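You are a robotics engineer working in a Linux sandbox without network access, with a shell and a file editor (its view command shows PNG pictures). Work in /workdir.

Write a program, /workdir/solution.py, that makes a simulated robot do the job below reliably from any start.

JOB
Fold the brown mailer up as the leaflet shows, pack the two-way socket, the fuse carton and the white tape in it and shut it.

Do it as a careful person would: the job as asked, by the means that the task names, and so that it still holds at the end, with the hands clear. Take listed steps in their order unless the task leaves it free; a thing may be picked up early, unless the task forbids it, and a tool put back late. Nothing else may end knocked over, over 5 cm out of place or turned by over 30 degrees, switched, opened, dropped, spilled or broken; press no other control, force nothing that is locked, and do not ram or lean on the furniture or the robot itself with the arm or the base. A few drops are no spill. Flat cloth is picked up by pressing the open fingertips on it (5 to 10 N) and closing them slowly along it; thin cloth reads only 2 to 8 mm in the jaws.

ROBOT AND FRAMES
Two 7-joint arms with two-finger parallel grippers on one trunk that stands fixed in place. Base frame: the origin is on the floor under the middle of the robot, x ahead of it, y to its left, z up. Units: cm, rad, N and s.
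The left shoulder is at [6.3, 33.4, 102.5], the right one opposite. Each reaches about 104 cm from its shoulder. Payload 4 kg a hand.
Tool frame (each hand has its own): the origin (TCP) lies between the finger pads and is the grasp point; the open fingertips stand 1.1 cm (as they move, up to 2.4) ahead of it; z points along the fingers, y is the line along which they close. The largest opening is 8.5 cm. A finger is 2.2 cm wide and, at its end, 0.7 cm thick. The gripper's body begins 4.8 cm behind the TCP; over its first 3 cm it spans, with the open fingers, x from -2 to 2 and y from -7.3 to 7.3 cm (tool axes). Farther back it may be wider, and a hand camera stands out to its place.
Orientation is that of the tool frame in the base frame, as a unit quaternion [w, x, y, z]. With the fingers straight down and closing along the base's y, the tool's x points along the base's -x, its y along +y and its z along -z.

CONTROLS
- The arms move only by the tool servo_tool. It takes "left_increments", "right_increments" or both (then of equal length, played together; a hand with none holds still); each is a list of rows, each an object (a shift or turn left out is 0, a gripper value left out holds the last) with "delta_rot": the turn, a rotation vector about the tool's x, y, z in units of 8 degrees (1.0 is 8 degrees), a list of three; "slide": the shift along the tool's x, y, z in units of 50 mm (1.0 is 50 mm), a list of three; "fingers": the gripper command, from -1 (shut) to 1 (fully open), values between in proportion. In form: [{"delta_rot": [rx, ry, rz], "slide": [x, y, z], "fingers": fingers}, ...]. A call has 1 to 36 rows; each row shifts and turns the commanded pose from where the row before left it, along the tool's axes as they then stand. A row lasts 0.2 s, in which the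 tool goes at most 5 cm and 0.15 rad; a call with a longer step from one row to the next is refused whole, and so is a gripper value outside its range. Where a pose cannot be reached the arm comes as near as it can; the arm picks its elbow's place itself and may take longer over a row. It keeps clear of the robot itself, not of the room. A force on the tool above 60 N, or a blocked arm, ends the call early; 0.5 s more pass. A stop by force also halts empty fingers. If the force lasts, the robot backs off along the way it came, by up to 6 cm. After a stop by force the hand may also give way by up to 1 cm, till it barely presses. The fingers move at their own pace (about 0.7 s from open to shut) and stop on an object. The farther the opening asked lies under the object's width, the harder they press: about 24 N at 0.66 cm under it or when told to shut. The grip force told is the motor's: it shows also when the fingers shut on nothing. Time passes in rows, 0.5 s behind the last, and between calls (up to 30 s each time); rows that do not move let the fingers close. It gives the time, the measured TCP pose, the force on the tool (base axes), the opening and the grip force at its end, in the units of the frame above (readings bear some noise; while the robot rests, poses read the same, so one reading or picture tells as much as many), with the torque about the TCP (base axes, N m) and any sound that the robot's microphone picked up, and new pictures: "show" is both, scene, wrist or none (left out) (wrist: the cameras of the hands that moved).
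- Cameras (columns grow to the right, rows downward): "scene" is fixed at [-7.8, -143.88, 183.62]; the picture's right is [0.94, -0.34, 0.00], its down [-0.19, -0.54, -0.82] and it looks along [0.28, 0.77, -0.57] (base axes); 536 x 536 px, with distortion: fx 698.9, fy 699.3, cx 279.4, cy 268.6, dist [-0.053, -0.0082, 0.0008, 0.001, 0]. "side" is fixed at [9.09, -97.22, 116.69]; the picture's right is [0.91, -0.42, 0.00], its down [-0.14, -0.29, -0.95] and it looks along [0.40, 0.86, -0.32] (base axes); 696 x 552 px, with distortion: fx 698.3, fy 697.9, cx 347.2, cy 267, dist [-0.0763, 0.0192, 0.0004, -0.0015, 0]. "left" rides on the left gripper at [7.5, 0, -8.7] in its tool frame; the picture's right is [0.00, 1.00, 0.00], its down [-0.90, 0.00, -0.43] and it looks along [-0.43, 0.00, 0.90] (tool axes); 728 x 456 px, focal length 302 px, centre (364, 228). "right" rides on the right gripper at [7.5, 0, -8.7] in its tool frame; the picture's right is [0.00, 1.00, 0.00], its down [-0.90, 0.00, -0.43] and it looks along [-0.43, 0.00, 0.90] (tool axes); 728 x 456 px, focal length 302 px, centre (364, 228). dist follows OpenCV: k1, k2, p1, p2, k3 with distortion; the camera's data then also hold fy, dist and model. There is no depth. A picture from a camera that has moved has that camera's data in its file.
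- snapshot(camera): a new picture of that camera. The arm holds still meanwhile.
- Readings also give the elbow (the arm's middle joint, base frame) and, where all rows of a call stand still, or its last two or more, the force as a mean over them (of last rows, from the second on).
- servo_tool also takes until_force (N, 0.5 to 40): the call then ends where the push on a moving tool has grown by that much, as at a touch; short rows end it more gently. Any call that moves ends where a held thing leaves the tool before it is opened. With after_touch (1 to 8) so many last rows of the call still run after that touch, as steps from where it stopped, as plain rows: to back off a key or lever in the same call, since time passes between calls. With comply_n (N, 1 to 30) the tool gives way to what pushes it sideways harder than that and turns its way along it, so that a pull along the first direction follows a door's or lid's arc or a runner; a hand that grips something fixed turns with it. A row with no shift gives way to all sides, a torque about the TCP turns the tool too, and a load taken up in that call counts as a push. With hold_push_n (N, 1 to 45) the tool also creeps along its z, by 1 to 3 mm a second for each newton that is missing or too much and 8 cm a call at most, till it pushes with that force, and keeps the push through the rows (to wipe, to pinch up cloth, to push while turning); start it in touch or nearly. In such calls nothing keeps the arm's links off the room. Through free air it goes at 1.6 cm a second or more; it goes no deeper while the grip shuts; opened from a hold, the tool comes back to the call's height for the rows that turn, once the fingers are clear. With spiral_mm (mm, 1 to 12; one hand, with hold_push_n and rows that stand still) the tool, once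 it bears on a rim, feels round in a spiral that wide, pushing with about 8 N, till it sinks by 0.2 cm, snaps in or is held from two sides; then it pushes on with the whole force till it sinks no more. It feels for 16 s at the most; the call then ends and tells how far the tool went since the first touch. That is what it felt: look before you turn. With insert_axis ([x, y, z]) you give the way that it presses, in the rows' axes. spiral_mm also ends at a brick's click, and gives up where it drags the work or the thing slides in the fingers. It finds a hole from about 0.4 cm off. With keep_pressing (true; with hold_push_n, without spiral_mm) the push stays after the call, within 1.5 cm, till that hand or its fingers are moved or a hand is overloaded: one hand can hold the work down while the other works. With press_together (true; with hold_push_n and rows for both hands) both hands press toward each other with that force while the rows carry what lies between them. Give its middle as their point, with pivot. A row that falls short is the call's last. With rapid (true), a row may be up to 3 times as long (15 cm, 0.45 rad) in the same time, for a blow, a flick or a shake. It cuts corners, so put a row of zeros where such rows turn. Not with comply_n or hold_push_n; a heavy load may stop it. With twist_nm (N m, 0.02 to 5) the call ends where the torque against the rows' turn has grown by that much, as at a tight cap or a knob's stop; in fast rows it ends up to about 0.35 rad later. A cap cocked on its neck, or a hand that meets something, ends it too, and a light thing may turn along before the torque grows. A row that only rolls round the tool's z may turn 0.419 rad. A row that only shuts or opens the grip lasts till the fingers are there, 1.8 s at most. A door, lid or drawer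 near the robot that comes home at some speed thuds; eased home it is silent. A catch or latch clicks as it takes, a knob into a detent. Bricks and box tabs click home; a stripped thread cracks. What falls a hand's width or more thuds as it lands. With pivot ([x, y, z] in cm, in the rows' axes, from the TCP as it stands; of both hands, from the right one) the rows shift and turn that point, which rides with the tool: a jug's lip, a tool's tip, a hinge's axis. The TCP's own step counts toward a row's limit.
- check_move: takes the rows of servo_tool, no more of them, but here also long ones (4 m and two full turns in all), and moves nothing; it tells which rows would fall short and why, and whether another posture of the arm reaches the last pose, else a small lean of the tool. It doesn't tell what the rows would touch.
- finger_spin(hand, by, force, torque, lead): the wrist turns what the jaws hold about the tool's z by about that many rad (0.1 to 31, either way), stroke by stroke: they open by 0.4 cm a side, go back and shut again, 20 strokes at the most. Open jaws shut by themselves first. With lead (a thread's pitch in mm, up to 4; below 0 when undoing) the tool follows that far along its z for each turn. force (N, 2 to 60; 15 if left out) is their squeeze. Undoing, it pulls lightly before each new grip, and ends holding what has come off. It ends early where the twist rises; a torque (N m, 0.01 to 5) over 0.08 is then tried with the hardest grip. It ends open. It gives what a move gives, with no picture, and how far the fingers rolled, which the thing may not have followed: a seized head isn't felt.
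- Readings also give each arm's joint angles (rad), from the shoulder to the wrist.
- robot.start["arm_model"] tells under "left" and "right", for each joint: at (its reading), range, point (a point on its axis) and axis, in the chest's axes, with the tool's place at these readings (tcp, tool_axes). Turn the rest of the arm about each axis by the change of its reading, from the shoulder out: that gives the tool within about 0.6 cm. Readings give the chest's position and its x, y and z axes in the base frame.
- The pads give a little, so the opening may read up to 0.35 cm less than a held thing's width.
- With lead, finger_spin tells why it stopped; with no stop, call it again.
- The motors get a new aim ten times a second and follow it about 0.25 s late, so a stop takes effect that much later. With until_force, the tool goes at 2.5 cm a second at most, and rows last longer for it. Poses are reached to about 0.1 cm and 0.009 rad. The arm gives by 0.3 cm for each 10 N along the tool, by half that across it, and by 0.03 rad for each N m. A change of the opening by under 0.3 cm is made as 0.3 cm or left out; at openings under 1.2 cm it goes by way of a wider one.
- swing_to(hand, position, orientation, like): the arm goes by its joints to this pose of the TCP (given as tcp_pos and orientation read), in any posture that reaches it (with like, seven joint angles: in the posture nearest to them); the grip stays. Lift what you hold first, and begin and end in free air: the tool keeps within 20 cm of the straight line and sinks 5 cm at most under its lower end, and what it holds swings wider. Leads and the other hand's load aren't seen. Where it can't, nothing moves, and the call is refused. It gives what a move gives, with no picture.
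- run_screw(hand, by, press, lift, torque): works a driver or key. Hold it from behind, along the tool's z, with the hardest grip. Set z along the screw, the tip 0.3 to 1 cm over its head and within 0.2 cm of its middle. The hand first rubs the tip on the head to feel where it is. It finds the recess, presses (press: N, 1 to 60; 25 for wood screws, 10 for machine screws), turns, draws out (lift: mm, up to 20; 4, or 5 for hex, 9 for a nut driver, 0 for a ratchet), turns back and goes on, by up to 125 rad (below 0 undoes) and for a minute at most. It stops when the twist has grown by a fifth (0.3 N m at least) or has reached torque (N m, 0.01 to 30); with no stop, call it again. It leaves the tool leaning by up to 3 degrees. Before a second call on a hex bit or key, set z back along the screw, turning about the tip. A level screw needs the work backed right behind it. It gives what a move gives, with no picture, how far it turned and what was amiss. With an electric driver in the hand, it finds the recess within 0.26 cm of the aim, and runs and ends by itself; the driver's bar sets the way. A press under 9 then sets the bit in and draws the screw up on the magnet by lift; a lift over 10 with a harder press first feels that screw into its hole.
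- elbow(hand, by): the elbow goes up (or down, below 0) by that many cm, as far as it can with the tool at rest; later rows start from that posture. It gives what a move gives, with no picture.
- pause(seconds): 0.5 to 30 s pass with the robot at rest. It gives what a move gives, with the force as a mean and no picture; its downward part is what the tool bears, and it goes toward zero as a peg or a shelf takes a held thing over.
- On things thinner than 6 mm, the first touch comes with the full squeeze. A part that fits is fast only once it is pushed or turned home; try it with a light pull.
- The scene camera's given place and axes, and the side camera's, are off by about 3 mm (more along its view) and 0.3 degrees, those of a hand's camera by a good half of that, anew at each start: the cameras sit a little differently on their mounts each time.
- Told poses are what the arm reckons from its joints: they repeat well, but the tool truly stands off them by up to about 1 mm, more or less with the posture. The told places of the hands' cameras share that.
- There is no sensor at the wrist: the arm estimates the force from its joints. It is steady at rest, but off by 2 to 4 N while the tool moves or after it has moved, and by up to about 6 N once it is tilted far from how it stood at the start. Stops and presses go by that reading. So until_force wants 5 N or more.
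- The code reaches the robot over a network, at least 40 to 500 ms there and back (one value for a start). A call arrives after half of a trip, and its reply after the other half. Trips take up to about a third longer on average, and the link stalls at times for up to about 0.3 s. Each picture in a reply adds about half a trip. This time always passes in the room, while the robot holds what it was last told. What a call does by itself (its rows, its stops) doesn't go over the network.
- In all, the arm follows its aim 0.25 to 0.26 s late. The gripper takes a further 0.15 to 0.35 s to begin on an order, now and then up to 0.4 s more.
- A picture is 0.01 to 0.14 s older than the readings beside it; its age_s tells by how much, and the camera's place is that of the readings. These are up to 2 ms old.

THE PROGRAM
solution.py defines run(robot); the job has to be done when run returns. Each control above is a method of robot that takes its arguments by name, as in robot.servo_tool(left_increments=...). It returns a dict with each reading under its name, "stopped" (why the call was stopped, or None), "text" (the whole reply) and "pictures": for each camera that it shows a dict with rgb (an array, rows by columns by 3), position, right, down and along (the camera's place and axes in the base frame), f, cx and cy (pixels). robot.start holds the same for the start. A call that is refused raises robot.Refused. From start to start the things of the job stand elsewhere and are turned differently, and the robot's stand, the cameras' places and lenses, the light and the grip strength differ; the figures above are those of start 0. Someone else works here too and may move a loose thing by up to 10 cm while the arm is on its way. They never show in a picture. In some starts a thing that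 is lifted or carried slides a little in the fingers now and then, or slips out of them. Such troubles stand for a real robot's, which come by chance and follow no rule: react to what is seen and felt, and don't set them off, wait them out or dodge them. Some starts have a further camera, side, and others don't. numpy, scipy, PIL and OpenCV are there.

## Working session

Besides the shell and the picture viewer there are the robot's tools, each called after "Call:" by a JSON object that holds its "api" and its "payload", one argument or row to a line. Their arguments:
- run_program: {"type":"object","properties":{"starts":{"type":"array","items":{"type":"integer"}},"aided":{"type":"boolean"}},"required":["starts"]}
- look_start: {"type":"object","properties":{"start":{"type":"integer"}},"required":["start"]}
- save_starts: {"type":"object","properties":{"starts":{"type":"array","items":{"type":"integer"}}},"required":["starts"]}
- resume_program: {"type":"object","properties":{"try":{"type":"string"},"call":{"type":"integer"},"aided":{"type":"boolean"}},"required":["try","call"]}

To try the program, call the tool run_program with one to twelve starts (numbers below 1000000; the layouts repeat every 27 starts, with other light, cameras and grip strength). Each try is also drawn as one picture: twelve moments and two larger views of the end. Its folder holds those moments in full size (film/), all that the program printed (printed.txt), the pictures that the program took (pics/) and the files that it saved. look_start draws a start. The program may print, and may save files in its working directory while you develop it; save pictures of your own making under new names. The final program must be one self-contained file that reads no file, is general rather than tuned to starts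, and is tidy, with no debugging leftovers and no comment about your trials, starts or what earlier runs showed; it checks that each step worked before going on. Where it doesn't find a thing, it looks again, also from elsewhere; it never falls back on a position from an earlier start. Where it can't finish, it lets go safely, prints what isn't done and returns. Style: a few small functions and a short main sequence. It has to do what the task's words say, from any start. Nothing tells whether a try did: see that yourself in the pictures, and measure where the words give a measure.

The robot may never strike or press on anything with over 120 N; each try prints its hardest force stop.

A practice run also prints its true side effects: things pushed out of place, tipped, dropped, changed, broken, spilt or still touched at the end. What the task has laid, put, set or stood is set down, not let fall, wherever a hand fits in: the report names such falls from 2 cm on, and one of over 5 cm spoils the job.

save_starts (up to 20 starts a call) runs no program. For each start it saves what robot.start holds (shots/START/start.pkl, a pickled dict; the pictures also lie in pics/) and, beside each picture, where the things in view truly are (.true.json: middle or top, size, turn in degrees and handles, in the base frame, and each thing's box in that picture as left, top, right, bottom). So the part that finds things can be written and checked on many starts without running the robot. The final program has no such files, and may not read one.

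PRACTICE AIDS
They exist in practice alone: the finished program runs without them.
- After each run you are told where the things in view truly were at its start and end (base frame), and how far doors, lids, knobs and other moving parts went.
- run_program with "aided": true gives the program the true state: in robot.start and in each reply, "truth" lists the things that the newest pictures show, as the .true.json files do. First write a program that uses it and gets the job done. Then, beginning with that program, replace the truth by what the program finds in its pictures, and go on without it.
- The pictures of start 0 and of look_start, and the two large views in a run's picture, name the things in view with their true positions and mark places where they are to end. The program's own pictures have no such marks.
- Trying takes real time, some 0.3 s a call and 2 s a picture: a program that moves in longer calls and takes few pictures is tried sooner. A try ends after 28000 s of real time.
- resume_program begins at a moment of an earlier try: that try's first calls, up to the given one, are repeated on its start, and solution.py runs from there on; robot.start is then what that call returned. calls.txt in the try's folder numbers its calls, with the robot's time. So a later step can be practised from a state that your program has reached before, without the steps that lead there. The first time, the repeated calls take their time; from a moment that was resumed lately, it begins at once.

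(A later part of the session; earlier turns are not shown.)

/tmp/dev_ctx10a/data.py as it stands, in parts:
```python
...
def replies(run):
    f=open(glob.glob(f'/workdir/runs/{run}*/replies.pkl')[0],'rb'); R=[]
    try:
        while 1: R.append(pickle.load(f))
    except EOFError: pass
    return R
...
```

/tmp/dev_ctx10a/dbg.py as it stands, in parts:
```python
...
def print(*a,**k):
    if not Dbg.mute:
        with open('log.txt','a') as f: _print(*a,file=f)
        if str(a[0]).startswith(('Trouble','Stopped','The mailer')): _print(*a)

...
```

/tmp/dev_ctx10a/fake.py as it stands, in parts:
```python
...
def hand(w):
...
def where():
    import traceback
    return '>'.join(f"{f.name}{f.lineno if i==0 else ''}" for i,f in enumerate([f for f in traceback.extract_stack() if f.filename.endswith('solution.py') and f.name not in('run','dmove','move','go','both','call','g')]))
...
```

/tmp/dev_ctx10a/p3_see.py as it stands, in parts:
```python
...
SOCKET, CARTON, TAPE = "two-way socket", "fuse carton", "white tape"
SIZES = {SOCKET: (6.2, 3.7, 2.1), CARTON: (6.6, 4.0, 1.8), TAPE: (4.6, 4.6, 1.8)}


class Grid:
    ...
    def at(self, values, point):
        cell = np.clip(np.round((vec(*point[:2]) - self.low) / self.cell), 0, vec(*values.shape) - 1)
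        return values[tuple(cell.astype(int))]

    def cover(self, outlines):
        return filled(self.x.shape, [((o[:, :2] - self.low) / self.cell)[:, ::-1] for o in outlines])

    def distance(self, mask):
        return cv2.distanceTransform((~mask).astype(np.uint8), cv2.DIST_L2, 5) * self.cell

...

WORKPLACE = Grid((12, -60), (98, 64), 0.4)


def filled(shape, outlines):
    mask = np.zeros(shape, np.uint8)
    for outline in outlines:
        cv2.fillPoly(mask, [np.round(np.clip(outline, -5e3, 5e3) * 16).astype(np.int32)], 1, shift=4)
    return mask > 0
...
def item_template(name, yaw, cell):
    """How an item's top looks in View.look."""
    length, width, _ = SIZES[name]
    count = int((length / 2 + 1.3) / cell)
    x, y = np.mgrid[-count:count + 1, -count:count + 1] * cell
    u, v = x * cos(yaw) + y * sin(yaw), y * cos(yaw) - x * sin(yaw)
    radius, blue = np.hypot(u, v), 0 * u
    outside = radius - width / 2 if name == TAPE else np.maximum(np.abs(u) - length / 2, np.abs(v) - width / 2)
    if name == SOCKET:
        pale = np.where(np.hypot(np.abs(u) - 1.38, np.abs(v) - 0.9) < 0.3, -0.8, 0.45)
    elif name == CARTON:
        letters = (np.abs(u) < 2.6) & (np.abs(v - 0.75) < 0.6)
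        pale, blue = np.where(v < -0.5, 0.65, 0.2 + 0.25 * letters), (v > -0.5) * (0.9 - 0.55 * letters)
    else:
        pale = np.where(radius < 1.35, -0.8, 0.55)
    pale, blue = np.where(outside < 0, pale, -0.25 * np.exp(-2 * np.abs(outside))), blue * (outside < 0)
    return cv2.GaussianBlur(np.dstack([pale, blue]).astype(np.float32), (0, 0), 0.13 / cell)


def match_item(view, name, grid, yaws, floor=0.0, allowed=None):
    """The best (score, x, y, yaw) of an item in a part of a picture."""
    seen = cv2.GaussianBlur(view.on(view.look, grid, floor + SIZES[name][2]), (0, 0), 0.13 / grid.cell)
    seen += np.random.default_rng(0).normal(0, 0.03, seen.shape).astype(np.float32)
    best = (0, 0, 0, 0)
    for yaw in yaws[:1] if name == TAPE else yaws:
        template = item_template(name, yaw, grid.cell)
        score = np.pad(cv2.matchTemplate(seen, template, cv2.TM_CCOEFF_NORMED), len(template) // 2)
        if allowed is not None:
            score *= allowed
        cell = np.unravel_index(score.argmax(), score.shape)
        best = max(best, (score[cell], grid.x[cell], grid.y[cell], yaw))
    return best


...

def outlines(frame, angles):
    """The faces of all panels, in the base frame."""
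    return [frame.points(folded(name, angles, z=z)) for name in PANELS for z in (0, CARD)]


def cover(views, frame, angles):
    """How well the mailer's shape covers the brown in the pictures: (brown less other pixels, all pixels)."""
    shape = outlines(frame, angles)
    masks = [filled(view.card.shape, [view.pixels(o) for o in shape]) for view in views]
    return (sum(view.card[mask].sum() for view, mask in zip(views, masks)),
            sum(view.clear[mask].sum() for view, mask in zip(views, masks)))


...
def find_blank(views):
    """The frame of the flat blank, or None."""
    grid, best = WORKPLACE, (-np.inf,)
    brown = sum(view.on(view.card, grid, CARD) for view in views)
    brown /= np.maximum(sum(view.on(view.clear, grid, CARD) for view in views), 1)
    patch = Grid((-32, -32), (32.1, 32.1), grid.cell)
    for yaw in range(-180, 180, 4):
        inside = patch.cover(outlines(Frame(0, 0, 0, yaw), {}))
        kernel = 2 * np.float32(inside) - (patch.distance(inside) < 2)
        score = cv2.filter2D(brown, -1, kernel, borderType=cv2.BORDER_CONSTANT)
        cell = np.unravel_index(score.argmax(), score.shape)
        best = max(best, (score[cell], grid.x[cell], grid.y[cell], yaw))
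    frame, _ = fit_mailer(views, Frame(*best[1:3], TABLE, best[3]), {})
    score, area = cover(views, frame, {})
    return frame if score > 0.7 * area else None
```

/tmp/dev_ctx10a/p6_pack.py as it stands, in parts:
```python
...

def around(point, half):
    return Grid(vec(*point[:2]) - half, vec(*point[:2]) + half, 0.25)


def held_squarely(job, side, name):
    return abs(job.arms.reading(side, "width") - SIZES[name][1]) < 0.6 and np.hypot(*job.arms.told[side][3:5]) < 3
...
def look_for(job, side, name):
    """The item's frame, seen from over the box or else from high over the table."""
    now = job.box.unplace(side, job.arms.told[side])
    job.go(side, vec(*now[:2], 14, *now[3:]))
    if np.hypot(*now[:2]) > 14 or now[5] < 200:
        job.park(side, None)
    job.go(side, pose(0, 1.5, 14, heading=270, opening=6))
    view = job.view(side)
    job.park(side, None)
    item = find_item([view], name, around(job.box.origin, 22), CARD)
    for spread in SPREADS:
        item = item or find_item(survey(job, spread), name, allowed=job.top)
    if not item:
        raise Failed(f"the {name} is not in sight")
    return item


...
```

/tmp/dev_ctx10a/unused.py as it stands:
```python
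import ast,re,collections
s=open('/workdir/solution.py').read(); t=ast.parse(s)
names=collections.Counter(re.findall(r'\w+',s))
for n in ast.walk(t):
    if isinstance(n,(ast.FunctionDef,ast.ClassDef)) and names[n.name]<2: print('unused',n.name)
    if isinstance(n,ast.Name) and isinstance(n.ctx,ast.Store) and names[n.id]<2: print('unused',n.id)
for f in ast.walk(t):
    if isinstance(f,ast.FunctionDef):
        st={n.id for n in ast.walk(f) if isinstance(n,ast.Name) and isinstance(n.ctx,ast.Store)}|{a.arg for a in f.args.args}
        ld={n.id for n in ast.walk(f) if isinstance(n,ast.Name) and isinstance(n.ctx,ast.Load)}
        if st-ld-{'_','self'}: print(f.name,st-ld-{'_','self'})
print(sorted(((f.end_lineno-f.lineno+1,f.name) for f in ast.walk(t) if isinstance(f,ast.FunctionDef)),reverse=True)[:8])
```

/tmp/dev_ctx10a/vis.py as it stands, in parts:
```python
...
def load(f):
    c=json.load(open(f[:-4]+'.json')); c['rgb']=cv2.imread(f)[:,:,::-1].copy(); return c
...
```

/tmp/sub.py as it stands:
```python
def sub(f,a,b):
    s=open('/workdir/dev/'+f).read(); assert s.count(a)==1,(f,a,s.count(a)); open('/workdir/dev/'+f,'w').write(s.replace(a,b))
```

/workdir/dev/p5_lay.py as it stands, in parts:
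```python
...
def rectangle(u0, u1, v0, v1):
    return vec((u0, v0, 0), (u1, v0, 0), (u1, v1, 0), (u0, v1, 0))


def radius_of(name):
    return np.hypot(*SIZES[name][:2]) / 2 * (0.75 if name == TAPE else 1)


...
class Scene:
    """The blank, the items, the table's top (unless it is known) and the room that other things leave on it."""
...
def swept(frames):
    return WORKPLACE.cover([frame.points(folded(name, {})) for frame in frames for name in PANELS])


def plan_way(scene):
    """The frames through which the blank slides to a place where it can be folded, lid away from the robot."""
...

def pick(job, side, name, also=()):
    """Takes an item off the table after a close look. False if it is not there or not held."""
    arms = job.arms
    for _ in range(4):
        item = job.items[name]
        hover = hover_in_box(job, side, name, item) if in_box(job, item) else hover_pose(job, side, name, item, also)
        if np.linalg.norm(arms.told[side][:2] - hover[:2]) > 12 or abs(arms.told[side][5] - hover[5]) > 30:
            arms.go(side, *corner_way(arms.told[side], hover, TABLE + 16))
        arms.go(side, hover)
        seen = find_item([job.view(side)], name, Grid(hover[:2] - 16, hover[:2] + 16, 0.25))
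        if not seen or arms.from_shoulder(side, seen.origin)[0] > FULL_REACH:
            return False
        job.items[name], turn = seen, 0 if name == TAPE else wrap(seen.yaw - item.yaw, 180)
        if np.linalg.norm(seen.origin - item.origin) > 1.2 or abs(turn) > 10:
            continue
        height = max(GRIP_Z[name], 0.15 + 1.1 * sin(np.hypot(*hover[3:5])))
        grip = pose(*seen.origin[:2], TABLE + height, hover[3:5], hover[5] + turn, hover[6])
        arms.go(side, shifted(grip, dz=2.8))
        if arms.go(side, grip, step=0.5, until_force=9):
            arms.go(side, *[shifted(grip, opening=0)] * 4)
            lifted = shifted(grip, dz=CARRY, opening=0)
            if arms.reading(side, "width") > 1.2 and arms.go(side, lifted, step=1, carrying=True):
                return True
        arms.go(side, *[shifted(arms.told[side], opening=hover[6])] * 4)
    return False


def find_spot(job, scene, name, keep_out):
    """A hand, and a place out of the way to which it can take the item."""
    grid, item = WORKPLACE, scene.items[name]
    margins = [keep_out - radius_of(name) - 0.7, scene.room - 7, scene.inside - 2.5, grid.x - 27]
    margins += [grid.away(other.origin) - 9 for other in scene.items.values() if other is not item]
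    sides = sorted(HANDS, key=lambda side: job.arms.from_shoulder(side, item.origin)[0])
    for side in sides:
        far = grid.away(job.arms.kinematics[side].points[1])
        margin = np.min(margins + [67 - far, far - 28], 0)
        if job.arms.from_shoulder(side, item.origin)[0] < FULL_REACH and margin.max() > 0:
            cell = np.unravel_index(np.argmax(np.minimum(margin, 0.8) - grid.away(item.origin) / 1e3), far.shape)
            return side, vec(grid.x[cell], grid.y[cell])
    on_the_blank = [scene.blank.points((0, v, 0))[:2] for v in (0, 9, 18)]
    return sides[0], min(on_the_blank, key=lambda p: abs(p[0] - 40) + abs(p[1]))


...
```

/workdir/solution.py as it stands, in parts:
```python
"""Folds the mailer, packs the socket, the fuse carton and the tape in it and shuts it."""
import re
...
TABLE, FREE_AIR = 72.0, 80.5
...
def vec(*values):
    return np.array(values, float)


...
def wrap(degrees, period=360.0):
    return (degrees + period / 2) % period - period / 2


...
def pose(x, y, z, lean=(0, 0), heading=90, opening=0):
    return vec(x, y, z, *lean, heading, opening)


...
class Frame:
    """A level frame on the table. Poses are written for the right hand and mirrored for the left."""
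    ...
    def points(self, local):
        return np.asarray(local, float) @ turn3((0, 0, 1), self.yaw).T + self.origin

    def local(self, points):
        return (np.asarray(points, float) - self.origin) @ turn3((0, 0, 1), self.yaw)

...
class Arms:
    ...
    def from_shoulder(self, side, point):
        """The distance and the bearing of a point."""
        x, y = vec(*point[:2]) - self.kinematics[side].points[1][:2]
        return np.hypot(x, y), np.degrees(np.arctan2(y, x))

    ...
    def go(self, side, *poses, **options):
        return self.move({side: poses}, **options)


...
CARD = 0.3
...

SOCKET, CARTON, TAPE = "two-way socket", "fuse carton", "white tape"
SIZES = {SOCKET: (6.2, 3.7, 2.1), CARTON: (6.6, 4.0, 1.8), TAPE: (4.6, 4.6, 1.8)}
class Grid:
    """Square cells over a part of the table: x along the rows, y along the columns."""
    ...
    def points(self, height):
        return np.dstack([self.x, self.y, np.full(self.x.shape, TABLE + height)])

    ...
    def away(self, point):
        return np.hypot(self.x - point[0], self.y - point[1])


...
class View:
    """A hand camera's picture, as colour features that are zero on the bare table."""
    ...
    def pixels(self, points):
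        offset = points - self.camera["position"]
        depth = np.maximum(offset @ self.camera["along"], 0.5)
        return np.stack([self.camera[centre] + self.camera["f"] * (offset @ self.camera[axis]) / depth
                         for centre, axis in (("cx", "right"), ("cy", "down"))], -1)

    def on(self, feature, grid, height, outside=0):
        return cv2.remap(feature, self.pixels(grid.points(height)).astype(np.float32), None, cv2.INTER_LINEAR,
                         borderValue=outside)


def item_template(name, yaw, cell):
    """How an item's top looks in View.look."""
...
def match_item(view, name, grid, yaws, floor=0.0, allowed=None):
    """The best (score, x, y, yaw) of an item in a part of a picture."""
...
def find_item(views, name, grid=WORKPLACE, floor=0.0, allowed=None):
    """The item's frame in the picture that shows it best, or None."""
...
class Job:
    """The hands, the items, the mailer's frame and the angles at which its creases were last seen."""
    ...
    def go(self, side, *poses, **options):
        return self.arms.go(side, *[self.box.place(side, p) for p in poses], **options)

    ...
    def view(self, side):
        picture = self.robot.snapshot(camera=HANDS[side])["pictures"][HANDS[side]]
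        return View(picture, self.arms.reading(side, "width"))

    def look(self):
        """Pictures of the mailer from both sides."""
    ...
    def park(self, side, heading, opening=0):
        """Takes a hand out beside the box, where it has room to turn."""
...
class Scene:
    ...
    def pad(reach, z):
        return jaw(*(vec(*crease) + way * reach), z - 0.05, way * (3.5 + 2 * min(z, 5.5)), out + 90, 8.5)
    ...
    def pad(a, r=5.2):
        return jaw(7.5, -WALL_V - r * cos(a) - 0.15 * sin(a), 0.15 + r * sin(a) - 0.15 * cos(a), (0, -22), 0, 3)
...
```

```bash
cd /workdir; for s in 113 117; do echo == $s; tail -42 runs/069_start$s/calls.txt | awk '{printf "%s %s %s; ",$1,$2,$4}'; echo; ls runs/069_start$s/pics/*.png | sed 's/.*\///' | sort -n | tail -24 | tr '\n' ' '; done
```

```text
== 113
493 1241.5 servo_tool; 494 1241.6 snapshot; 495 1241.8 snapshot; 496 1244.3 servo_tool; 497 1245.8 swing_to; 498 1246.8 swing_to; 499 1251.0 servo_tool; 500 1254.5 servo_tool; 501 1260.7 servo_tool; 502 1260.8 snapshot; 503 1261.0 snapshot; 504 1262.5 swing_to; 505 1263.9 swing_to; 506 1266.3 servo_tool; 507 1271.4 servo_tool; 508 1275.6 servo_tool; 509 1276.7 servo_tool; 510 1276.8 snapshot; 511 1278.0 servo_tool; 512 1282.0 servo_tool; 513 1285.9 servo_tool; 514 1286.0 snapshot; 515 1288.8 servo_tool; 516 1293.3 servo_tool; 517 1293.5 snapshot; 518 1293.7 snapshot; 519 1295.2 servo_tool; 520 1295.3 snapshot; 521 1295.5 snapshot; 522 1298.6 servo_tool; 523 1300.1 swing_to; 524 1301.0 swing_to; 525 1305.9 servo_tool; 526 1309.9 servo_tool; 527 1316.1 servo_tool; 528 1316.2 snapshot; 529 1316.4 snapshot; 530 1317.9 swing_to; 531 1319.3 swing_to; 532 1321.0 servo_tool; 533 1324.0 servo_tool; 534 1326.4 servo_tool; 
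513_right.png 517_right.png 520_right.png 521_left.png 523_right.png 524_left.png 532_right.png 533_left.png 540_right.png 544_right.png 547_right.png 548_left.png 550_right.png 551_left.png 558_right.png 559_left.png 567_right.png 571_right.png 574_right.png 575_left.png 577_right.png 578_left.png 585_right.png 586_left.png == 117
494 1302.8 servo_tool; 495 1303.1 snapshot; 496 1303.6 snapshot; 497 1307.0 servo_tool; 498 1308.7 swing_to; 499 1309.8 swing_to; 500 1314.3 servo_tool; 501 1318.4 servo_tool; 502 1324.2 servo_tool; 503 1324.5 snapshot; 504 1325.0 snapshot; 505 1326.8 swing_to; 506 1328.4 swing_to; 507 1330.5 servo_tool; 508 1335.8 servo_tool; 509 1338.2 servo_tool; 510 1339.5 servo_tool; 511 1339.8 snapshot; 512 1341.3 servo_tool; 513 1343.3 servo_tool; 514 1347.3 servo_tool; 515 1347.6 snapshot; 516 1350.6 servo_tool; 517 1355.3 servo_tool; 518 1355.6 snapshot; 519 1356.1 snapshot; 520 1358.0 servo_tool; 521 1358.3 snapshot; 522 1358.8 snapshot; 523 1362.1 servo_tool; 524 1363.8 swing_to; 525 1365.0 swing_to; 526 1369.4 servo_tool; 527 1372.9 servo_tool; 528 1379.3 servo_tool; 529 1379.6 snapshot; 530 1380.1 snapshot; 531 1381.9 swing_to; 532 1383.4 swing_to; 533 1385.3 servo_tool; 534 1388.3 servo_tool; 535 1391.0 servo_tool; 
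516_right.png 520_right.png 523_right.png 524_left.png 526_right.png 527_left.png 534_right.png 535_left.png 543_right.png 547_right.png 550_right.png 551_left.png 553_right.png 554_left.png 561_right.png 562_left.png 569_right.png 573_right.png 577_right.png 578_left.png 580_right.png 581_left.png 588_right.png 589_left.png 
```

```bash
cd /workdir; cat > /tmp/a.py <<'E'
import sys; sys.path.insert(0,'/workdir')
import json, numpy as np, cv2
from solution import *
np.set_printoptions(precision=2,suppress=True,linewidth=200)
def pic(p):
    c=json.load(open(p+'.json')); c={k:np.array(v) if isinstance(v,list) else v for k,v in c.items()}; c['rgb']=cv2.imread(p+'.png')[...,::-1]; return c
ims=[]
for p,name,xy,op in (('/workdir/runs/069_start113/pics/567_right',CARTON,(71.1,-23.6),6.4),('/workdir/runs/069_start117/pics/569_right',SOCKET,(34.3,-30.8),6.1)):
    c=pic(p); v=View(c,op); print(c['position'],c['along'])
    g=Grid(vec(*xy)-16,vec(*xy)+16,0.25)
    print(match_item(v,name,g,np.arange(0,360,12)), [match_item(v,n,Grid(vec(*xy)-6,vec(*xy)+6,0.1),np.arange(0,360,4)) for n in SIZES])
    f=find_item([v],name,g); print(f and (f.origin,f.yaw))
    ims.append(np.vstack([c['rgb'][...,::-1], np.uint8(np.dstack([v.look[...,1]*255, 128+100*v.look[...,0], v.table*255]).clip(0,255))]))
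cv2.imwrite('/tmp/o.png',np.hstack(ims))
E
python3 /tmp/a.py
```

```text
[ 75.57 -29.93  91.45] [-0.24  0.35 -0.9 ]
(np.float32(0.55112845), np.float64(71.35), np.float64(-23.85), np.int64(120)) [(np.float32(0.6803576), np.float64(71.39999999999999), np.float64(-23.8), np.int64(304)), (np.float32(0.5889436), np.float64(71.3), np.float64(-23.8), np.int64(124)), (np.float32(0.1743802), np.float64(68.6), np.float64(-25.1), np.int64(0))]
None
[ 41.28 -28.18  91.52] [-0.41 -0.15 -0.9 ]
(np.float32(0.46797627), np.float64(34.55), np.float64(-30.799999999999997), np.int64(204)) [(np.float32(0.5012865), np.float64(34.599999999999994), np.float64(-30.9), np.int64(200)), (np.float32(0.28021738), np.float64(35.699999999999996), np.float64(-30.599999999999998), np.int64(200)), (np.float32(0.3291515), np.float64(32.4), np.float64(-28.499999999999996), np.int64(0))]
None
```

View /tmp/o.png

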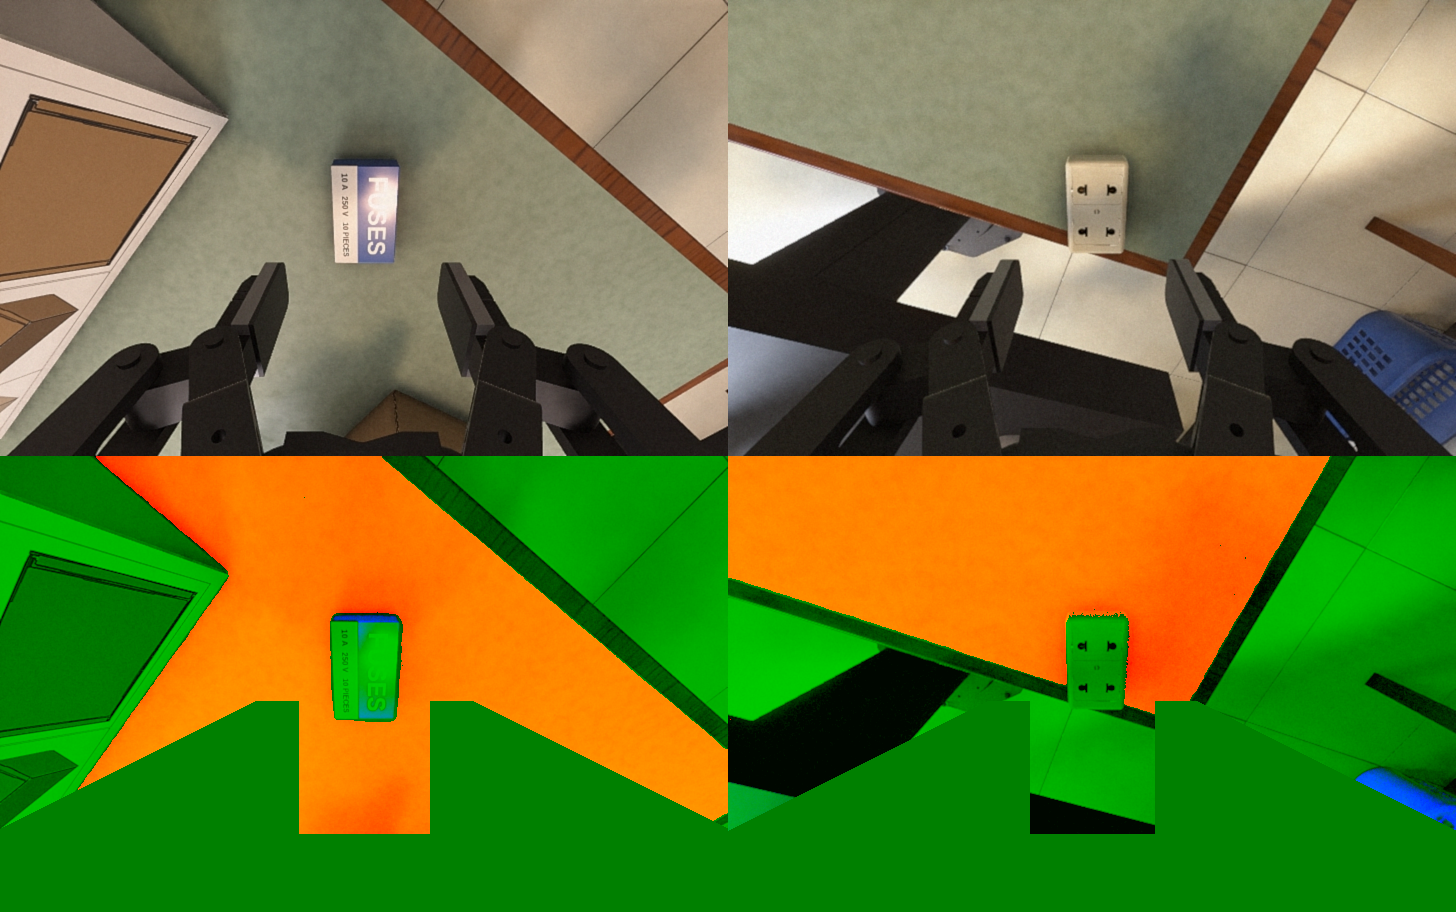

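```bash
cd /workdir; cat dev/data.py; cat dev/all; cat dev/final; ls dev; ls runs/*/replies.pkl | wc -l; cat dev/dbg.py 2>/dev/null | head -70
```

```text
import pickle,glob
def replies(run):
    f=open(glob.glob(f'/workdir/runs/{run}*/replies.pkl')[0],'rb'); R=[]
    try:
        while 1: R.append(pickle.load(f))
    except EOFError: pass
    return R
def wrist(R): return [(n,c) for r in R[1:] for n,c in r.get('pictures',{}).items() if n in('left','right')]
def truth(R):
    T={}
    for r in R:
        for t in r.get('truth',[]): T.setdefault(t['name'],t)
    return T
#!/bin/bash
/workdir/dev/mk p1_motion.py p2_model.py p3_see.py p3b_job.py p5_lay.py p4_fold.py p6_pack.py p6b_lid.py dbg.py d5.py p7_main.py $1
#!/bin/bash
cd /workdir/dev; cat p0_head.py p1_motion.py p2_model.py p3_see.py p3b_job.py p5_lay.py p4_fold.py p6_pack.py p6b_lid.py p7_main.py | grep -v '#dev$' | sed 's/ and not Dbg.dry//' > ../solution.py
python3 -m py_compile ../solution.py; grep -n 'Dbg' ../solution.py
all
d5.py
data.py
dbg.py
dry
ears.py
ends.py
ev.py
fake.py
final
hist.py
items.py
lg
lib0.py
lid.py
lk.py
looks.py
m.png
m2.png
maps.py
mk
offline.py
p0_head.py
p1_motion.py
p2_model.py
p3_see.py
p3b_job.py
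p4_fold.py
p4_v1.py
p5_lay.py
p6_pack.py
p6b_lid.py
p7_main.py
prs.py
q.py
regtop.py
sc100.py
sheet.py
show.py
srch.py
summ.py
t1.py
t10.py
t11.py
t12.py
t13.py
t14.py
t2.py
t3.py
t4.py
t5.py
t6.py
t7.py
t8.py
t9.py
tc.py
unused.py
vis.py
86

# ---- development only
np.set_printoptions(precision=2,suppress=True,linewidth=200)
class Dbg:
    T={}; last=set(); fresh=set(); box=None; quiet=False; angles={}; dry=False; tag=''
def note(r):
    if 'truth' in r:
        Dbg.fresh=set()
        for t in r['truth']:
            n=t['name'].replace('brown mailer ',''); Dbg.T[n]=t; Dbg.fresh.add(n)
def true_box():
    m=Dbg.T['brown mailer']; yaw=m['yaw']
    return Frame(*m['centre'][:2],72.0,yaw)
ABBR={'lid':'lid','tuck flap':'tuck','left lid wing':'lwing','right lid wing':'rwing'}
def state():
    if not Dbg.T: return ''
    m=Dbg.T['brown mailer']; b=Dbg.box or true_box()
    o=[f"{ABBR.get(n,''.join(w[0] for w in n.split()))}={t['now']:.0f}" for n,t in sorted(Dbg.T.items()) if 'now' in t and n in Dbg.fresh and abs(t['now'])>1.5]
    c=b.local(m['centre'])
    return f"M({c[0]:.1f},{c[1]:.1f}) y{wrap(m['yaw']-b.yaw):.0f}"+(f" tilt{m['tilt']}" if m['tilt'] else '')+' '+' '.join(o)
_move=Arms.move
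def dmove(self,ways,step=4.0,tag='',**k):
    Dbg.tag=tag; ok=_move(self,ways,step,**k); note(self.reply)
    R=turn3((0,0,1),(Dbg.box.yaw if Dbg.box else -90))
    if not ok: print('  !!',[l[:220] for l in self.reply['text'].split('\n') if 'out of reach' in l or 'stopped' in l])
    snd=[l for l in self.reply['text'].split('\n') if 'sound' in l or 'click' in l or 'thud' in l]
    st=state(); new=[w for w in st.split() if w not in Dbg.last]; Dbg.last={w for w in Dbg.last if w.split('=')[0].split('(')[0].rstrip('-0123456789') not in [x.split('=')[0].split('(')[0].rstrip('-0123456789') for x in new]}|set(new)
    big=max(np.linalg.norm(self.reading(s,'force')) for s in ways)>5
    if (not Dbg.quiet and (new or big)) or tag or snd:
        o=[]
        for s in ways:
            e=(self.measured(s)[:3]-ways[s][-1][:3])@R; F=self.reading(s,'force')@R
            o.append(f"{HANDS[s][0]} e({e[0]:.2f},{e[1]:.2f},{e[2]:.2f}) F({F[0]:.0f},{F[1]:.0f},{F[2]:.0f})"+(f" w{float(self.reading(s,'width')):.2f}" if ways[s][-1][6]<8.4 and float(self.reading(s,'width'))>0.05 else ''))
        print(f"#{Dbg.n}",tag,*o,*new,*snd)
    return ok
Arms.move=dmove
def snap(arms,*cams):
    for c in cams:
        r=arms.robot.snapshot(camera=c); note(r)
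    print('snap',state())
def joints(arms): print('q',arms.reading(-1,'joint angles'),arms.reading(1,'joint angles'))
import pickle,os
class Replay:
    def __init__(s,robot):
        s.r=robot; s.Refused=robot.Refused; s.log=[]; s.old=[]; s.f=open('replies.pkl','wb')
        if RESUME:
            f=open(f'/workdir/runs/{RESUME[0]}/replies.pkl','rb')
            s.old=[pickle.load(f) for _ in range(RESUME[1]+1)]
            s.start=s.old.pop(0); Dbg.mute=True
        else: s.start=robot.start
        s.n=0; s.keep(s.start)
    def keep(s,r): pickle.dump(r,s.f); s.f.flush()
    def __getattr__(s,name):
        def call(**k):
            s.n+=1
            if s.old: r=s.old.pop(0)
            else:
                Dbg.mute=False
                try: r=getattr(s.r,name)(**k)
                except s.Refused as e: r={'refused':str(e)}
            s.keep(r); Dbg.n=s.n
            if 'refused' in r: raise s.Refused(r['refused'])
            note(r)
            return r
        return call
Dbg.mute=False; Dbg.n=0
_print=print
def print(*a,**k):
    if not Dbg.mute:
        with open('log.txt','a') as f: _print(*a,file=f)
```

```bash
cd /workdir; cat > dev/mkset.py <<'E'
import sys,glob,pickle,json,cv2; sys.path.insert(0,'/workdir/dev')
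import numpy as np
from data import *
N=("two-way socket","fuse carton","white tape"); out=[]; seen=set()
for f in sorted(glob.glob('/workdir/runs/*/replies.pkl'))[::-1]:
    run=f.split('/')[-2]; s=int(run.split('start')[1])
    if s in seen or int(run[:3])<40 or int(run[:3])>63: continue
    R=replies(run)
    if len(R)<300: continue
    seen.add(s); w={'left':0,'right':0}; far=0
    for i,r in enumerate(R[1:],1):
        for h in w: w[h]=r.get(h+'_width',w[h])
        for h,c in r.get('pictures',{}).items():
            if h not in w or 'truth' not in r: continue
            T={t['name']:t for t in r['truth'] if t['name'] in N}
            z=c['position'][2]
            kind='far' if z>119 else 'close' if z<100 and w[h]>4.5 and z>88 else None
            if kind=='far':
                far+=1
                if far>4 and far%3: continue
            if kind and T: out.append(dict(run=run,i=i,kind=kind,cam=c,w=float(w[h]),T={n:(t['centre'],t['yaw']) for n,t in T.items()}))
def pic(p):
    c=json.load(open(p+'.json')); c={k:np.array(v) if isinstance(v,list) else v for k,v in c.items()}; c['rgb']=cv2.imread(p+'.png')[...,::-1]; return c
out.append(dict(run='113',i=0,kind='close',cam=pic('/workdir/runs/069_start113/pics/567_right'),w=6.4,T={N[1]:((71.1,-23.6,72.9),124)}))
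out.append(dict(run='117',i=0,kind='close',cam=pic('/workdir/runs/069_start117/pics/569_right'),w=6.1,T={N[0]:((34.3,-30.8,73),-160)}))
pickle.dump(out,open('/tmp/set.pkl','wb'))
print(len(seen),len(out),sum(o['kind']=='close' for o in out))
E
time python3 dev/mkset.py
cat > dev/evset.py <<'E'
import sys,pickle; sys.path.insert(0,'/workdir')
import solution as S
from solution import *
if len(sys.argv)>2: exec(open(sys.argv[2]).read(),S.__dict__)
D=[d for d in pickle.load(open('/tmp/set.pkl','rb')) if d['kind']==sys.argv[1]]
res={n:[] for n in SIZES}
for k,d in enumerate(D):
    v=S.View(d['cam'],d['w'])
    for n,(c,yaw) in d['T'].items():
        c=vec(*c); fl=c[2]-SIZES[n][2]/2-TABLE
        if fl>0.6: continue
        g=Grid(c[:2]-6,c[:2]+6,0.1); m=g.away(c)<3.6
        if v.on(v.clear,g,2)[m].mean()<0.97: continue
        if d['kind']=='close' and np.hypot(*(c-d['cam']['position'])[:2])>14: continue
        a=g.away(c)<1
        b=S.match_item(v,n,g,yaw+np.arange(-6,7,2),fl,a)
        r=max(S.match_item(v,o,g,b[3]+vec(0,180),fl,a)[0] for o in SIZES if o!=n)
        res[n].append((float(b[0]),float(b[0]-r),np.hypot(b[1]-c[0],b[2]-c[1]),k))
for n,r in res.items():
    r=np.array(r); q=lambda x,p:np.round(np.percentile(x,p),2)
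    print(n,len(r),'score',q(r[:,0],[0,2,10,50]),'lead',q(r[:,1],[0,2,10,50]),'err',q(r[:,2],[50,98,100]),'miss',int(((r[:,0]<.6)|(r[:,1]<0)).sum()),[int(x) for x in r[np.argsort(r[:,0])[:4],3]])
E
time python3 dev/evset.py close;  time python3 dev/evset.py far
```

```text
28 549 275
two-way socket 155 score [0.5  0.73 0.76 0.82] lead [0.23 0.27 0.29 0.32] err [0.2  0.4  0.51] miss 1 [274, 84, 82, 201]
fuse carton 102 score [0.59 0.68 0.72 0.79] lead [-0.09  0.09  0.11  0.2 ] err [0.2  0.41 0.5 ] miss 1 [273, 41, 177, 172]
white tape 73 score [0.7  0.74 0.77 0.86] lead [0.45 0.48 0.52 0.76] err [0.2  0.32 0.36] miss 0 [208, 89, 140, 147]
two-way socket 150 score [0.66 0.7  0.78 0.87] lead [0.2  0.25 0.28 0.34] err [0.28 0.86 0.95] miss 0 [171, 84, 179, 69]
fuse carton 126 score [0.42 0.61 0.71 0.9 ] lead [-0.13  0.14  0.27  0.4 ] err [0.28 0.81 0.89] miss 3 [260, 264, 227, 56]
white tape 117 score [0.72 0.84 0.86 0.92] lead [0.61 0.7  0.75 0.83] err [0.28 0.79 0.98] miss 0 [206, 60, 39, 117]
real	0m5.684s
user	0m2.248s
sys	0m2.367s

real	0m11.434s
user	0m11.116s
sys	0m0.326s

real	0m10.737s
user	0m10.605s
sys	0m0.281s
```

```bash
cd /workdir; cat > /tmp/b.py <<'E'
import sys,pickle; sys.path.insert(0,'/workdir')
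import solution as S
from solution import *
def inner(view,name,x,y,yaw,fl):
    t=item_template(name,yaw,0.1); h=len(t)//2*0.1
    g=Grid((x-h,y-h),(x+h+0.05,y+h+0.05),0.1)
    seen=cv2.GaussianBlur(view.on(view.look,g,fl+SIZES[name][2]),(0,0),1.3)
    u,v,_=Frame(x,y,0,yaw).local(g.points(0).reshape(-1,3)).T.reshape(3,*g.x.shape)
    m=np.hypot(u,v)<2.0 if name==TAPE else (np.abs(u)<SIZES[name][0]/2-.4)&(np.abs(v)<SIZES[name][1]/2-.4)
    a,b=seen[m]-seen[m].mean(0),t[m]-t[m].mean(0)
    return (a*b).sum()/np.sqrt((a*a).sum()+0.03**2*a.size)/np.sqrt((b*b).sum())
D=pickle.load(open('/tmp/set.pkl','rb'))
for kind in('close','far'):
  res={n:[] for n in SIZES}
  for k,d in enumerate([d for d in D if d['kind']==kind]):
    v=S.View(d['cam'],d['w'])
    for n,(c,yaw) in d['T'].items():
        c=vec(*c); fl=c[2]-SIZES[n][2]/2-TABLE
        if fl>0.6: continue
        g=Grid(c[:2]-6,c[:2]+6,0.1); m=g.away(c)<3.6
        if v.on(v.clear,g,2)[m].mean()<0.97: continue
        if d['kind']=='close' and np.hypot(*(c-d['cam']['position'])[:2])>14: continue
        a=g.away(c)<1
        b=S.match_item(v,n,g,yaw+np.arange(-6,7,2),fl,a)
        r=max(inner(v,o,*S.match_item(v,o,g,b[3]+vec(0,180),fl,a)[1:],fl) for o in SIZES if o!=n)
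        res[n].append((float(b[0]),inner(v,n,*b[1:],fl),r,k))
  for n,r in res.items():
    r=np.array(r); q=lambda x,p:np.round(np.percentile(x,p),2)
    print(kind,n,len(r),'inner',q(r[:,1],[0,2,10,50]),'as rival',q(r[:,2],[50,98,100]),[np.round(x,2).tolist() for x in r[np.argsort(r[:,0])[:3]]])
E
python3 /tmp/b.py
```

```text
close two-way socket 155 inner [0.63 0.69 0.74 0.86] as rival [0.1  0.27 0.28] [[0.5, 0.86, 0.16, 274.0], [0.64, 0.9, -0.03, 84.0], [0.71, 0.89, 0.02, 82.0]]
close fuse carton 102 inner [0.3  0.56 0.73 0.87] as rival [0.02 0.09 0.16] [[0.59, 0.3, -0.0, 273.0], [0.63, 0.55, 0.0, 41.0], [0.68, 0.47, 0.02, 177.0]]
close white tape 73 inner [0.89 0.9  0.92 0.95] as rival [0.15 0.24 0.25] [[0.7, 0.97, 0.09, 208.0], [0.73, 0.96, 0.16, 89.0], [0.75, 0.96, 0.18, 140.0]]
far two-way socket 150 inner [0.48 0.67 0.76 0.87] as rival [0.1  0.22 0.25] [[0.66, 0.81, 0.12, 171.0], [0.69, 0.84, 0.04, 84.0], [0.7, 0.86, 0.18, 179.0]]
far fuse carton 126 inner [0.28 0.57 0.87 0.9 ] as rival [0.03 0.07 0.4 ] [[0.42, 0.37, 0.4, 260.0], [0.43, 0.39, 0.4, 264.0], [0.6, 0.28, -0.01, 227.0]]
far white tape 117 inner [0.79 0.9  0.94 0.98] as rival [0.13 0.2  0.21] [[0.72, 0.79, 0.21, 206.0], [0.83, 0.87, 0.13, 60.0], [0.84, 0.9, 0.17, 39.0]]
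```

```bash
cd /workdir; python3 - <<'E'
exec(open('/tmp/sub.py').read())
sub('p3_see.py','''WORKPLACE = Grid((12, -60), (98, 64), 0.4)

''','''WORKPLACE = Grid((12, -60), (98, 64), 0.4)


def around(point, half, cell=0.25):
    return Grid(vec(*point[:2]) - half, vec(*point[:2]) + half + cell / 2, cell)

''')
sub('p6_pack.py','''def around(point, half):
    return Grid(vec(*point[:2]) - half, vec(*point[:2]) + half, 0.25)


''','')
sub('p3_see.py','''    """How an item's top looks in View.look."""
''','''    """How an item's top looks in View.look, and the part of that which lies well inside its outline."""
''')
sub('p3_see.py','''    return cv2.GaussianBlur(np.dstack([pale, blue]).astype(np.float32), (0, 0), 0.13 / cell)
''','''    return cv2.GaussianBlur(np.dstack([pale, blue]).astype(np.float32), (0, 0), 0.13 / cell), outside < -0.4
''')
s=open('/workdir/dev/p3_see.py').read()
a=s.index('def match_item('); b=s.index('def outlines(')
s=s[:a]+'''def match_item(view, name, grid, yaws, floor, allowed=True):
    """The best (score, x, y, yaw) of an item in a part of a picture. Its outline and its markings count alike."""
    seen = cv2.GaussianBlur(view.on(view.look, grid, floor + SIZES[name][2]), (0, 0), 0.13 / grid.cell)
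    seen += np.random.default_rng(0).normal(0, 0.03, seen.shape).astype(np.float32)
    matches = []
    for yaw in yaws[:1] if name == TAPE else yaws:
        template, inside = item_template(name, yaw, grid.cell)
        half = len(template) // 2
        scores = np.where(allowed, np.pad(cv2.matchTemplate(seen, template, cv2.TM_CCOEFF_NORMED), half), 0)
        i, j = np.unravel_index(scores.argmax(), scores.shape)
        patch = np.pad(seen, ((half, half), (half, half), (0, 0)))[i:i + len(template), j:j + len(template)]
        markings = cv2.matchTemplate(patch[inside][None], template[inside][None], cv2.TM_CCOEFF_NORMED).item()
        matches.append(((scores[i, j] + markings) / 2, grid.x[i, j], grid.y[i, j], yaw))
    return max(matches)


def find_item(views, name, grid=WORKPLACE, floor=0.0, allowed=True, least=0.56):
    """The item's frame in the picture that shows it best, or None."""
    matches = []
    for view in views:
        _, *place, yaw = match_item(view, name, grid, np.arange(0, 360, 12), floor, allowed)
        matches.append(match_item(view, name, around(place, 6, 0.1), yaw + np.arange(-10, 11, 2), floor))
    score, x, y, yaw = max(matches)
    return Frame(x, y, TABLE + floor, yaw) if score > least else None


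'''+s[b:]
open('/workdir/dev/p3_see.py','w').write(s)
sub('p3_see.py','''    patch = Grid((-32, -32), (32.1, 32.1), grid.cell)
''','''    patch = around((0, 0), 32, grid.cell)
''')
E
dev/final
cat > dev/evset.py <<'E'
import sys,pickle,time; sys.path.insert(0,'/workdir'); sys.path.insert(0,'/tmp')
import solution as S, solution_068 as O
from solution import *
D=[d for d in pickle.load(open('/tmp/set.pkl','rb')) if d['kind']==sys.argv[1]]
res={n:[] for n in SIZES}; false={n:[] for n in SIZES}
for k,d in enumerate(D):
    v=S.View(d['cam'],d['w'])
    for n in SIZES:
        cam=d['cam']; under=cam['position']+cam['along']*(TABLE-cam['position'][2])/cam['along'][2]
        g=around(under,18) if d['kind']=='close' else WORKPLACE
        c,yaw=d['T'].get(n,((0,0,TABLE+1),0)); c=vec(*c); fl=c[2]-SIZES[n][2]/2-TABLE
        if fl>0.6: continue
        _,*p,y=match_item(v,n,g,np.arange(0,360,12),fl); b=match_item(v,n,around(p,6,.1),y+np.arange(-10,11,2),fl)
        e=np.hypot(b[1]-c[0],b[2]-c[1]); ey=0 if n==TAPE else abs(wrap(b[3]-yaw,180))
        gg=around(c,6); vis=n in d['T'] and v.on(v.clear,gg,2)[gg.away(c)<3.6].mean()>0.97 and (d['kind']=='far' or np.abs(c-under)[:2].max()<12)
        if e>3: false[n].append((round(float(b[0]),2),k,round(b[1]),round(b[2]),n in d['T']))
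        if vis: res[n].append((b[0] if e<1.5 else 0,e if e<1.5 else 0,ey if e<1.5 else 0,k))
for n,r in res.items():
    r=np.array(r); q=lambda x,p:np.round(np.percentile(x,p),2)
    print(n,len(r),'score',q(r[:,0],[0,2,10,50]),'err',q(r[:,1],[50,98,100]),'yaw',q(r[:,2],[50,98,100]),[(int(x[3]),round(float(x[0]),2)) for x in r[np.argsort(r[:,0])[:5]]])
    print('   false',len(false[n]),sorted(false[n])[::-1][:6])
E
(time python3 dev/evset.py close) > /tmp/c.txt 2>&1 & (time python3 dev/evset.py far) > /tmp/f.txt 2>&1; wait; cat /tmp/c.txt /tmp/f.txt | grep -v '^$\|^user\|^sys'
```

```text
two-way socket 153 score [0.69 0.75 0.77 0.83] err [0.18 0.39 0.52] yaw [0. 2. 2.] [(274, 0.69), (216, 0.74), (218, 0.75), (212, 0.75), (214, 0.75)]
   false 111 [(0.38, 49, 68, 30, True), (0.34, 219, 58, 17, True), (0.34, 213, 71, -22, True), (0.32, 273, 71, -24, False), (0.32, 1, 73, -22, True), (0.3, 177, 72, -23, True)]
fuse carton 106 score [0.45 0.6  0.74 0.82] err [0.2  0.45 0.5 ] yaw [1. 3. 3.] [(273, 0.45), (177, 0.58), (41, 0.59), (86, 0.65), (234, 0.67)]
   false 143 [(0.33, 254, 89, 26, True), (0.31, 35, 78, -29, True), (0.3, 150, 52, -37, True), (0.29, 158, 53, -6, True), (0.29, 143, 54, -6, True), (0.29, 117, 38, -52, True)]
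white tape 73 score [0.84 0.84 0.86 0.89] err [0.17 0.32 0.36] yaw [0. 0. 0.] [(208, 0.84), (197, 0.84), (147, 0.84), (89, 0.84), (198, 0.85)]
   false 201 [(0.64, 213, 64, -17, True), (0.62, 86, 54, -12, True), (0.62, 82, 22, -24, True), (0.62, 34, 82, -22, True), (0.61, 84, 22, -31, True), (0.59, 148, 50, -41, True)]
real	0m53.257s
two-way socket 149 score [0.48 0.72 0.78 0.87] err [0.28 0.86 1.2 ] yaw [ 0.    2.16 26.  ] [(3, 0.48), (30, 0.6), (67, 0.65), (82, 0.72), (171, 0.74)]
   false 96 [(0.39, 100, 88, -22, True), (0.38, 270, 85, 20, True), (0.38, 193, 75, 33, True), (0.37, 273, 85, 20, True), (0.37, 141, 30, 32, True), (0.37, 126, 81, 34, True)]
fuse carton 126 score [0.   0.57 0.8  0.89] err [0.25 0.81 0.89] yaw [0. 2. 4.] [(260, 0.0), (264, 0.42), (227, 0.45), (59, 0.69), (56, 0.69)]
   false 83 [(0.62, 76, 43, -32, True), (0.52, 258, 20, -46, True), (0.49, 97, 78, 60, True), (0.49, 93, 78, 60, True), (0.47, 254, 20, -46, True), (0.47, 207, 61, 61, True)]
white tape 116 score [0.84 0.87 0.91 0.95] err [0.28 0.79 1.26] yaw [0. 0. 0.] [(60, 0.84), (26, 0.87), (39, 0.87), (51, 0.87), (72, 0.87)]
   false 115 [(0.63, 273, 85, 56, True), (0.63, 156, 75, 56, True), (0.63, 22, 75, 56, True), (0.63, 15, 85, 57, True), (0.61, 163, 85, 51, True), (0.61, 113, 70, 56, True)]
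real	2m1.155s
```

```bash
cd /workdir; cat > /tmp/b.py <<'E'
import sys,pickle; sys.path.insert(0,'/workdir')
from solution import *
D=[d for d in pickle.load(open('/tmp/set.pkl','rb')) if d['kind']=='far']
ims=[]
for k,p in((76,(43,-32)),(3,SOCKET),(30,SOCKET),(260,CARTON),(227,CARTON),(258,(20,-46))):
    d=D[k]; v=View(d['cam'],d['w']); p=d['T'][p][0] if isinstance(p,str) else p
    x,y=np.int32(v.pixels(vec(*p[:2],74))); im=np.pad(d['cam']['rgb'][...,::-1],((60,60),(60,60),(0,0)))[y:y+120,x:x+120]
    ims.append(cv2.resize(im,None,fx=2,fy=2)); print(k,d['run'],d['i'],d['T'].get(CARTON))
cv2.imwrite('/tmp/o.png',np.hstack(ims))
E
python3 /tmp/b.py
```

```text
76 062_start20 53 ([42.3, -35.9, 72.9], 6.0)
3 063_start40 9 ([80.9, -22.6, 72.9], -116.0)
30 063_start25 53 ([60.8, -23.4, 72.9], 82.0)
260 054_start19 382 ([67.3, -24.1, 72.9], 62.0)
227 054_start3 5 ([49.1, -17.7, 73.2], 134.0)
258 054_start19 354 ([67.3, -24.1, 72.9], 62.0)
```

View /tmp/o.png

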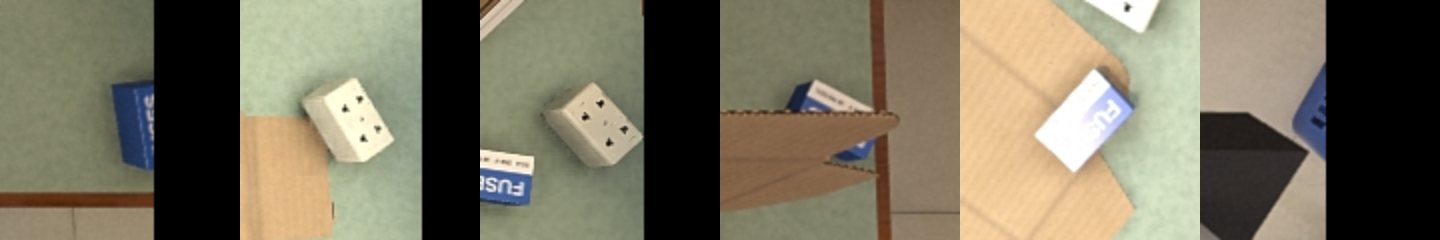

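```bash
cd /workdir; python3 - <<'E'
exec(open('/tmp/sub.py').read())
sub('p3_see.py','''TAPE: (4.6, 4.6, 1.8)}
''','''TAPE: (4.6, 4.6, 1.8)}
SURE_SCORE, FAINT_SCORE = {SOCKET: 0.55, CARTON: 0.55, TAPE: 0.73}, 0.28
''')
sub('p3_see.py','allowed=True, least=0.56):','allowed=True, least=None):')
sub('p3_see.py','if score > least else None','if score > (least or SURE_SCORE[name]) else None')
sub('p5_lay.py','''def pick(job, side, name, also=()):''','''def look_closely(job, side, name):
    """The item under a hovering hand. Where it was just seen a faint match will do, as under a lamp's glare."""
    views, known = [job.view(side)], job.items[name].origin
    grid = around(known, 16)
    return (find_item(views, name, grid)
            or find_item(views, name, grid, allowed=grid.away(known) < 1.2, least=FAINT_SCORE))


def pick(job, side, name, also):''')
sub('p5_lay.py','''find_item([job.view(side)], name, Grid(hover[:2] - 16, hover[:2] + 16, 0.25))''','look_closely(job, side, name)')
sub('p5_lay.py','''            cell = np.unravel_index(np.argmax(np.minimum(margin, 0.8) - grid.away(item.origin) / 1e3), far.shape)
''','''            merit = np.minimum(margin, 0.8) + np.minimum(scene.inside, 6) / 4 - grid.away(item.origin) / 1e3
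            cell = np.unravel_index(np.argmax(merit * (margin > 0)), far.shape)
''')
sub('p6_pack.py','''    job.go(side, pose(0, 1.5, 14, heading=270, opening=6))
    view = job.view(side)
    job.park(side, None)
    item = find_item([view], name, around(job.box.origin, 22), CARD)
''','''    for u in (0, -5, 6):
        job.go(side, pose(u, 1.5, 14, heading=270, opening=6))
        item = find_item([job.view(side)], name, around(job.box.origin, 22), CARD)
        if item:
            break
    job.park(side, None)
''')
E
dev/final; python3 dev/unused.py; cat > /tmp/b.py <<'E'
import sys,glob,os; sys.path.insert(0,'/workdir'); sys.path.insert(0,'/tmp')
import json, numpy as np, cv2, pickle, types
import solution as S, solution_068 as O
def pic(p):
    c=json.load(open(p+'.json')); c={k:np.array(v) if isinstance(v,list) else v for k,v in c.items()}; c['rgb']=cv2.imread(p+'.png')[...,::-1]; return c
start=pickle.load(open(glob.glob('/workdir/shots/*/start.pkl')[0],'rb'))
job=S.Job(types.SimpleNamespace(start=start))
seen=set()
for d in sorted(glob.glob('/workdir/runs/0[5-9]*_start*'))[::-1]:
    s=int(d.split('start')[-1])
    names=[d+'/pics/'+n for n in('007_right','008_left','010_right','011_left')]
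    if s%27 in seen or not all(os.path.exists(n+'.png') for n in names): continue
    seen.add(s%27)
    sc=S.Scene([S.View(pic(n),0.) for n in names],None); way=S.plan_way(sc); W=S.WORKPLACE
    keep=W.distance(S.swept(way)|W.cover([way[-1].points(S.rectangle(*r)) for r in S.HAND_ROOM])); o=[]
    for name,item in list(sc.items.items()):
        if W.at(keep,item.origin)<S.radius_of(name) or min(job.arms.from_shoulder(x,item.origin)[0] for x in S.HANDS)>69:
            a=S.find_spot(job,sc,name,keep); b=O.find_spot(job,sc,name,keep)
            f=lambda a:f"{'R' if a[0]>0 else 'L'}({a[1][0]:.0f},{a[1][1]:.0f})e{W.at(sc.inside,a[1]):.1f}"
            if np.linalg.norm(a[1]-b[1])>1 or W.at(sc.inside,a[1])<5: o.append(f"{name[-6:]} {f(b)}->{f(a)} k{W.at(keep,a[1])-S.radius_of(name):.1f} r{W.at(sc.room,a[1]):.0f}")
            sc.items[name]=S.Frame(*a[1],72,item.yaw)
    print(s%27,*o,sep=' | ')
E
time python3 /tmp/b.py
```

```text
unused run
[(29, 'shut_lid'), (27, 'move'), (26, 'fold_side'), (25, 'pick'), (24, 'lay_out'), (22, 'fold_back'), (21, 'roll_side'), (21, 'make_panels')]
12
11 | carton R(60,-30)e3.2->R(61,-30)e3.6 k1.3 r28
10 | socket R(57,-30)e3.6->R(60,-27)e6.8 k1.5 r20
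9 | socket R(34,-31)e3.6->R(66,-23)e15.6 k1.6 r11
8
7
6
5 | socket R(55,-31)e3.6->R(62,-27)e7.2 k1.5 r22
4
3
2
19
1 | socket R(63,-25)e3.6->R(65,-23)e5.6 k1.6 r25 | carton L(35,33)e3.6->L(38,36)e6.8 k1.7 r36
0
26
25
24 | carton R(53,-34)e4.4->R(55,-32)e7.2 k1.6 r29
23 | socket R(68,-30)e4.0->R(69,-24)e9.6 k2.8 r19 | carton R(60,-29)e4.8->R(60,-29)e4.8 k1.5 r28
22
21 | socket R(61,-30)e3.6->R(63,-27)e6.4 k1.5 r22
20
13 | socket R(59,-34)e4.4->R(63,-32)e6.4 k1.5 r31
18 | socket R(36,-36)e3.6->R(49,-33)e6.0 k1.6 r21
17
15 | socket R(58,-30)e3.6->R(70,-28)e6.0 k6.4 r10 | carton R(60,-30)e4.0->R(60,-30)e4.0 k1.6 r20
16 | socket R(61,-29)e4.8->R(61,-29)e4.8 k1.5 r29
14
real	1m18.083s
user	1m17.710s
sys	0m0.408s
```

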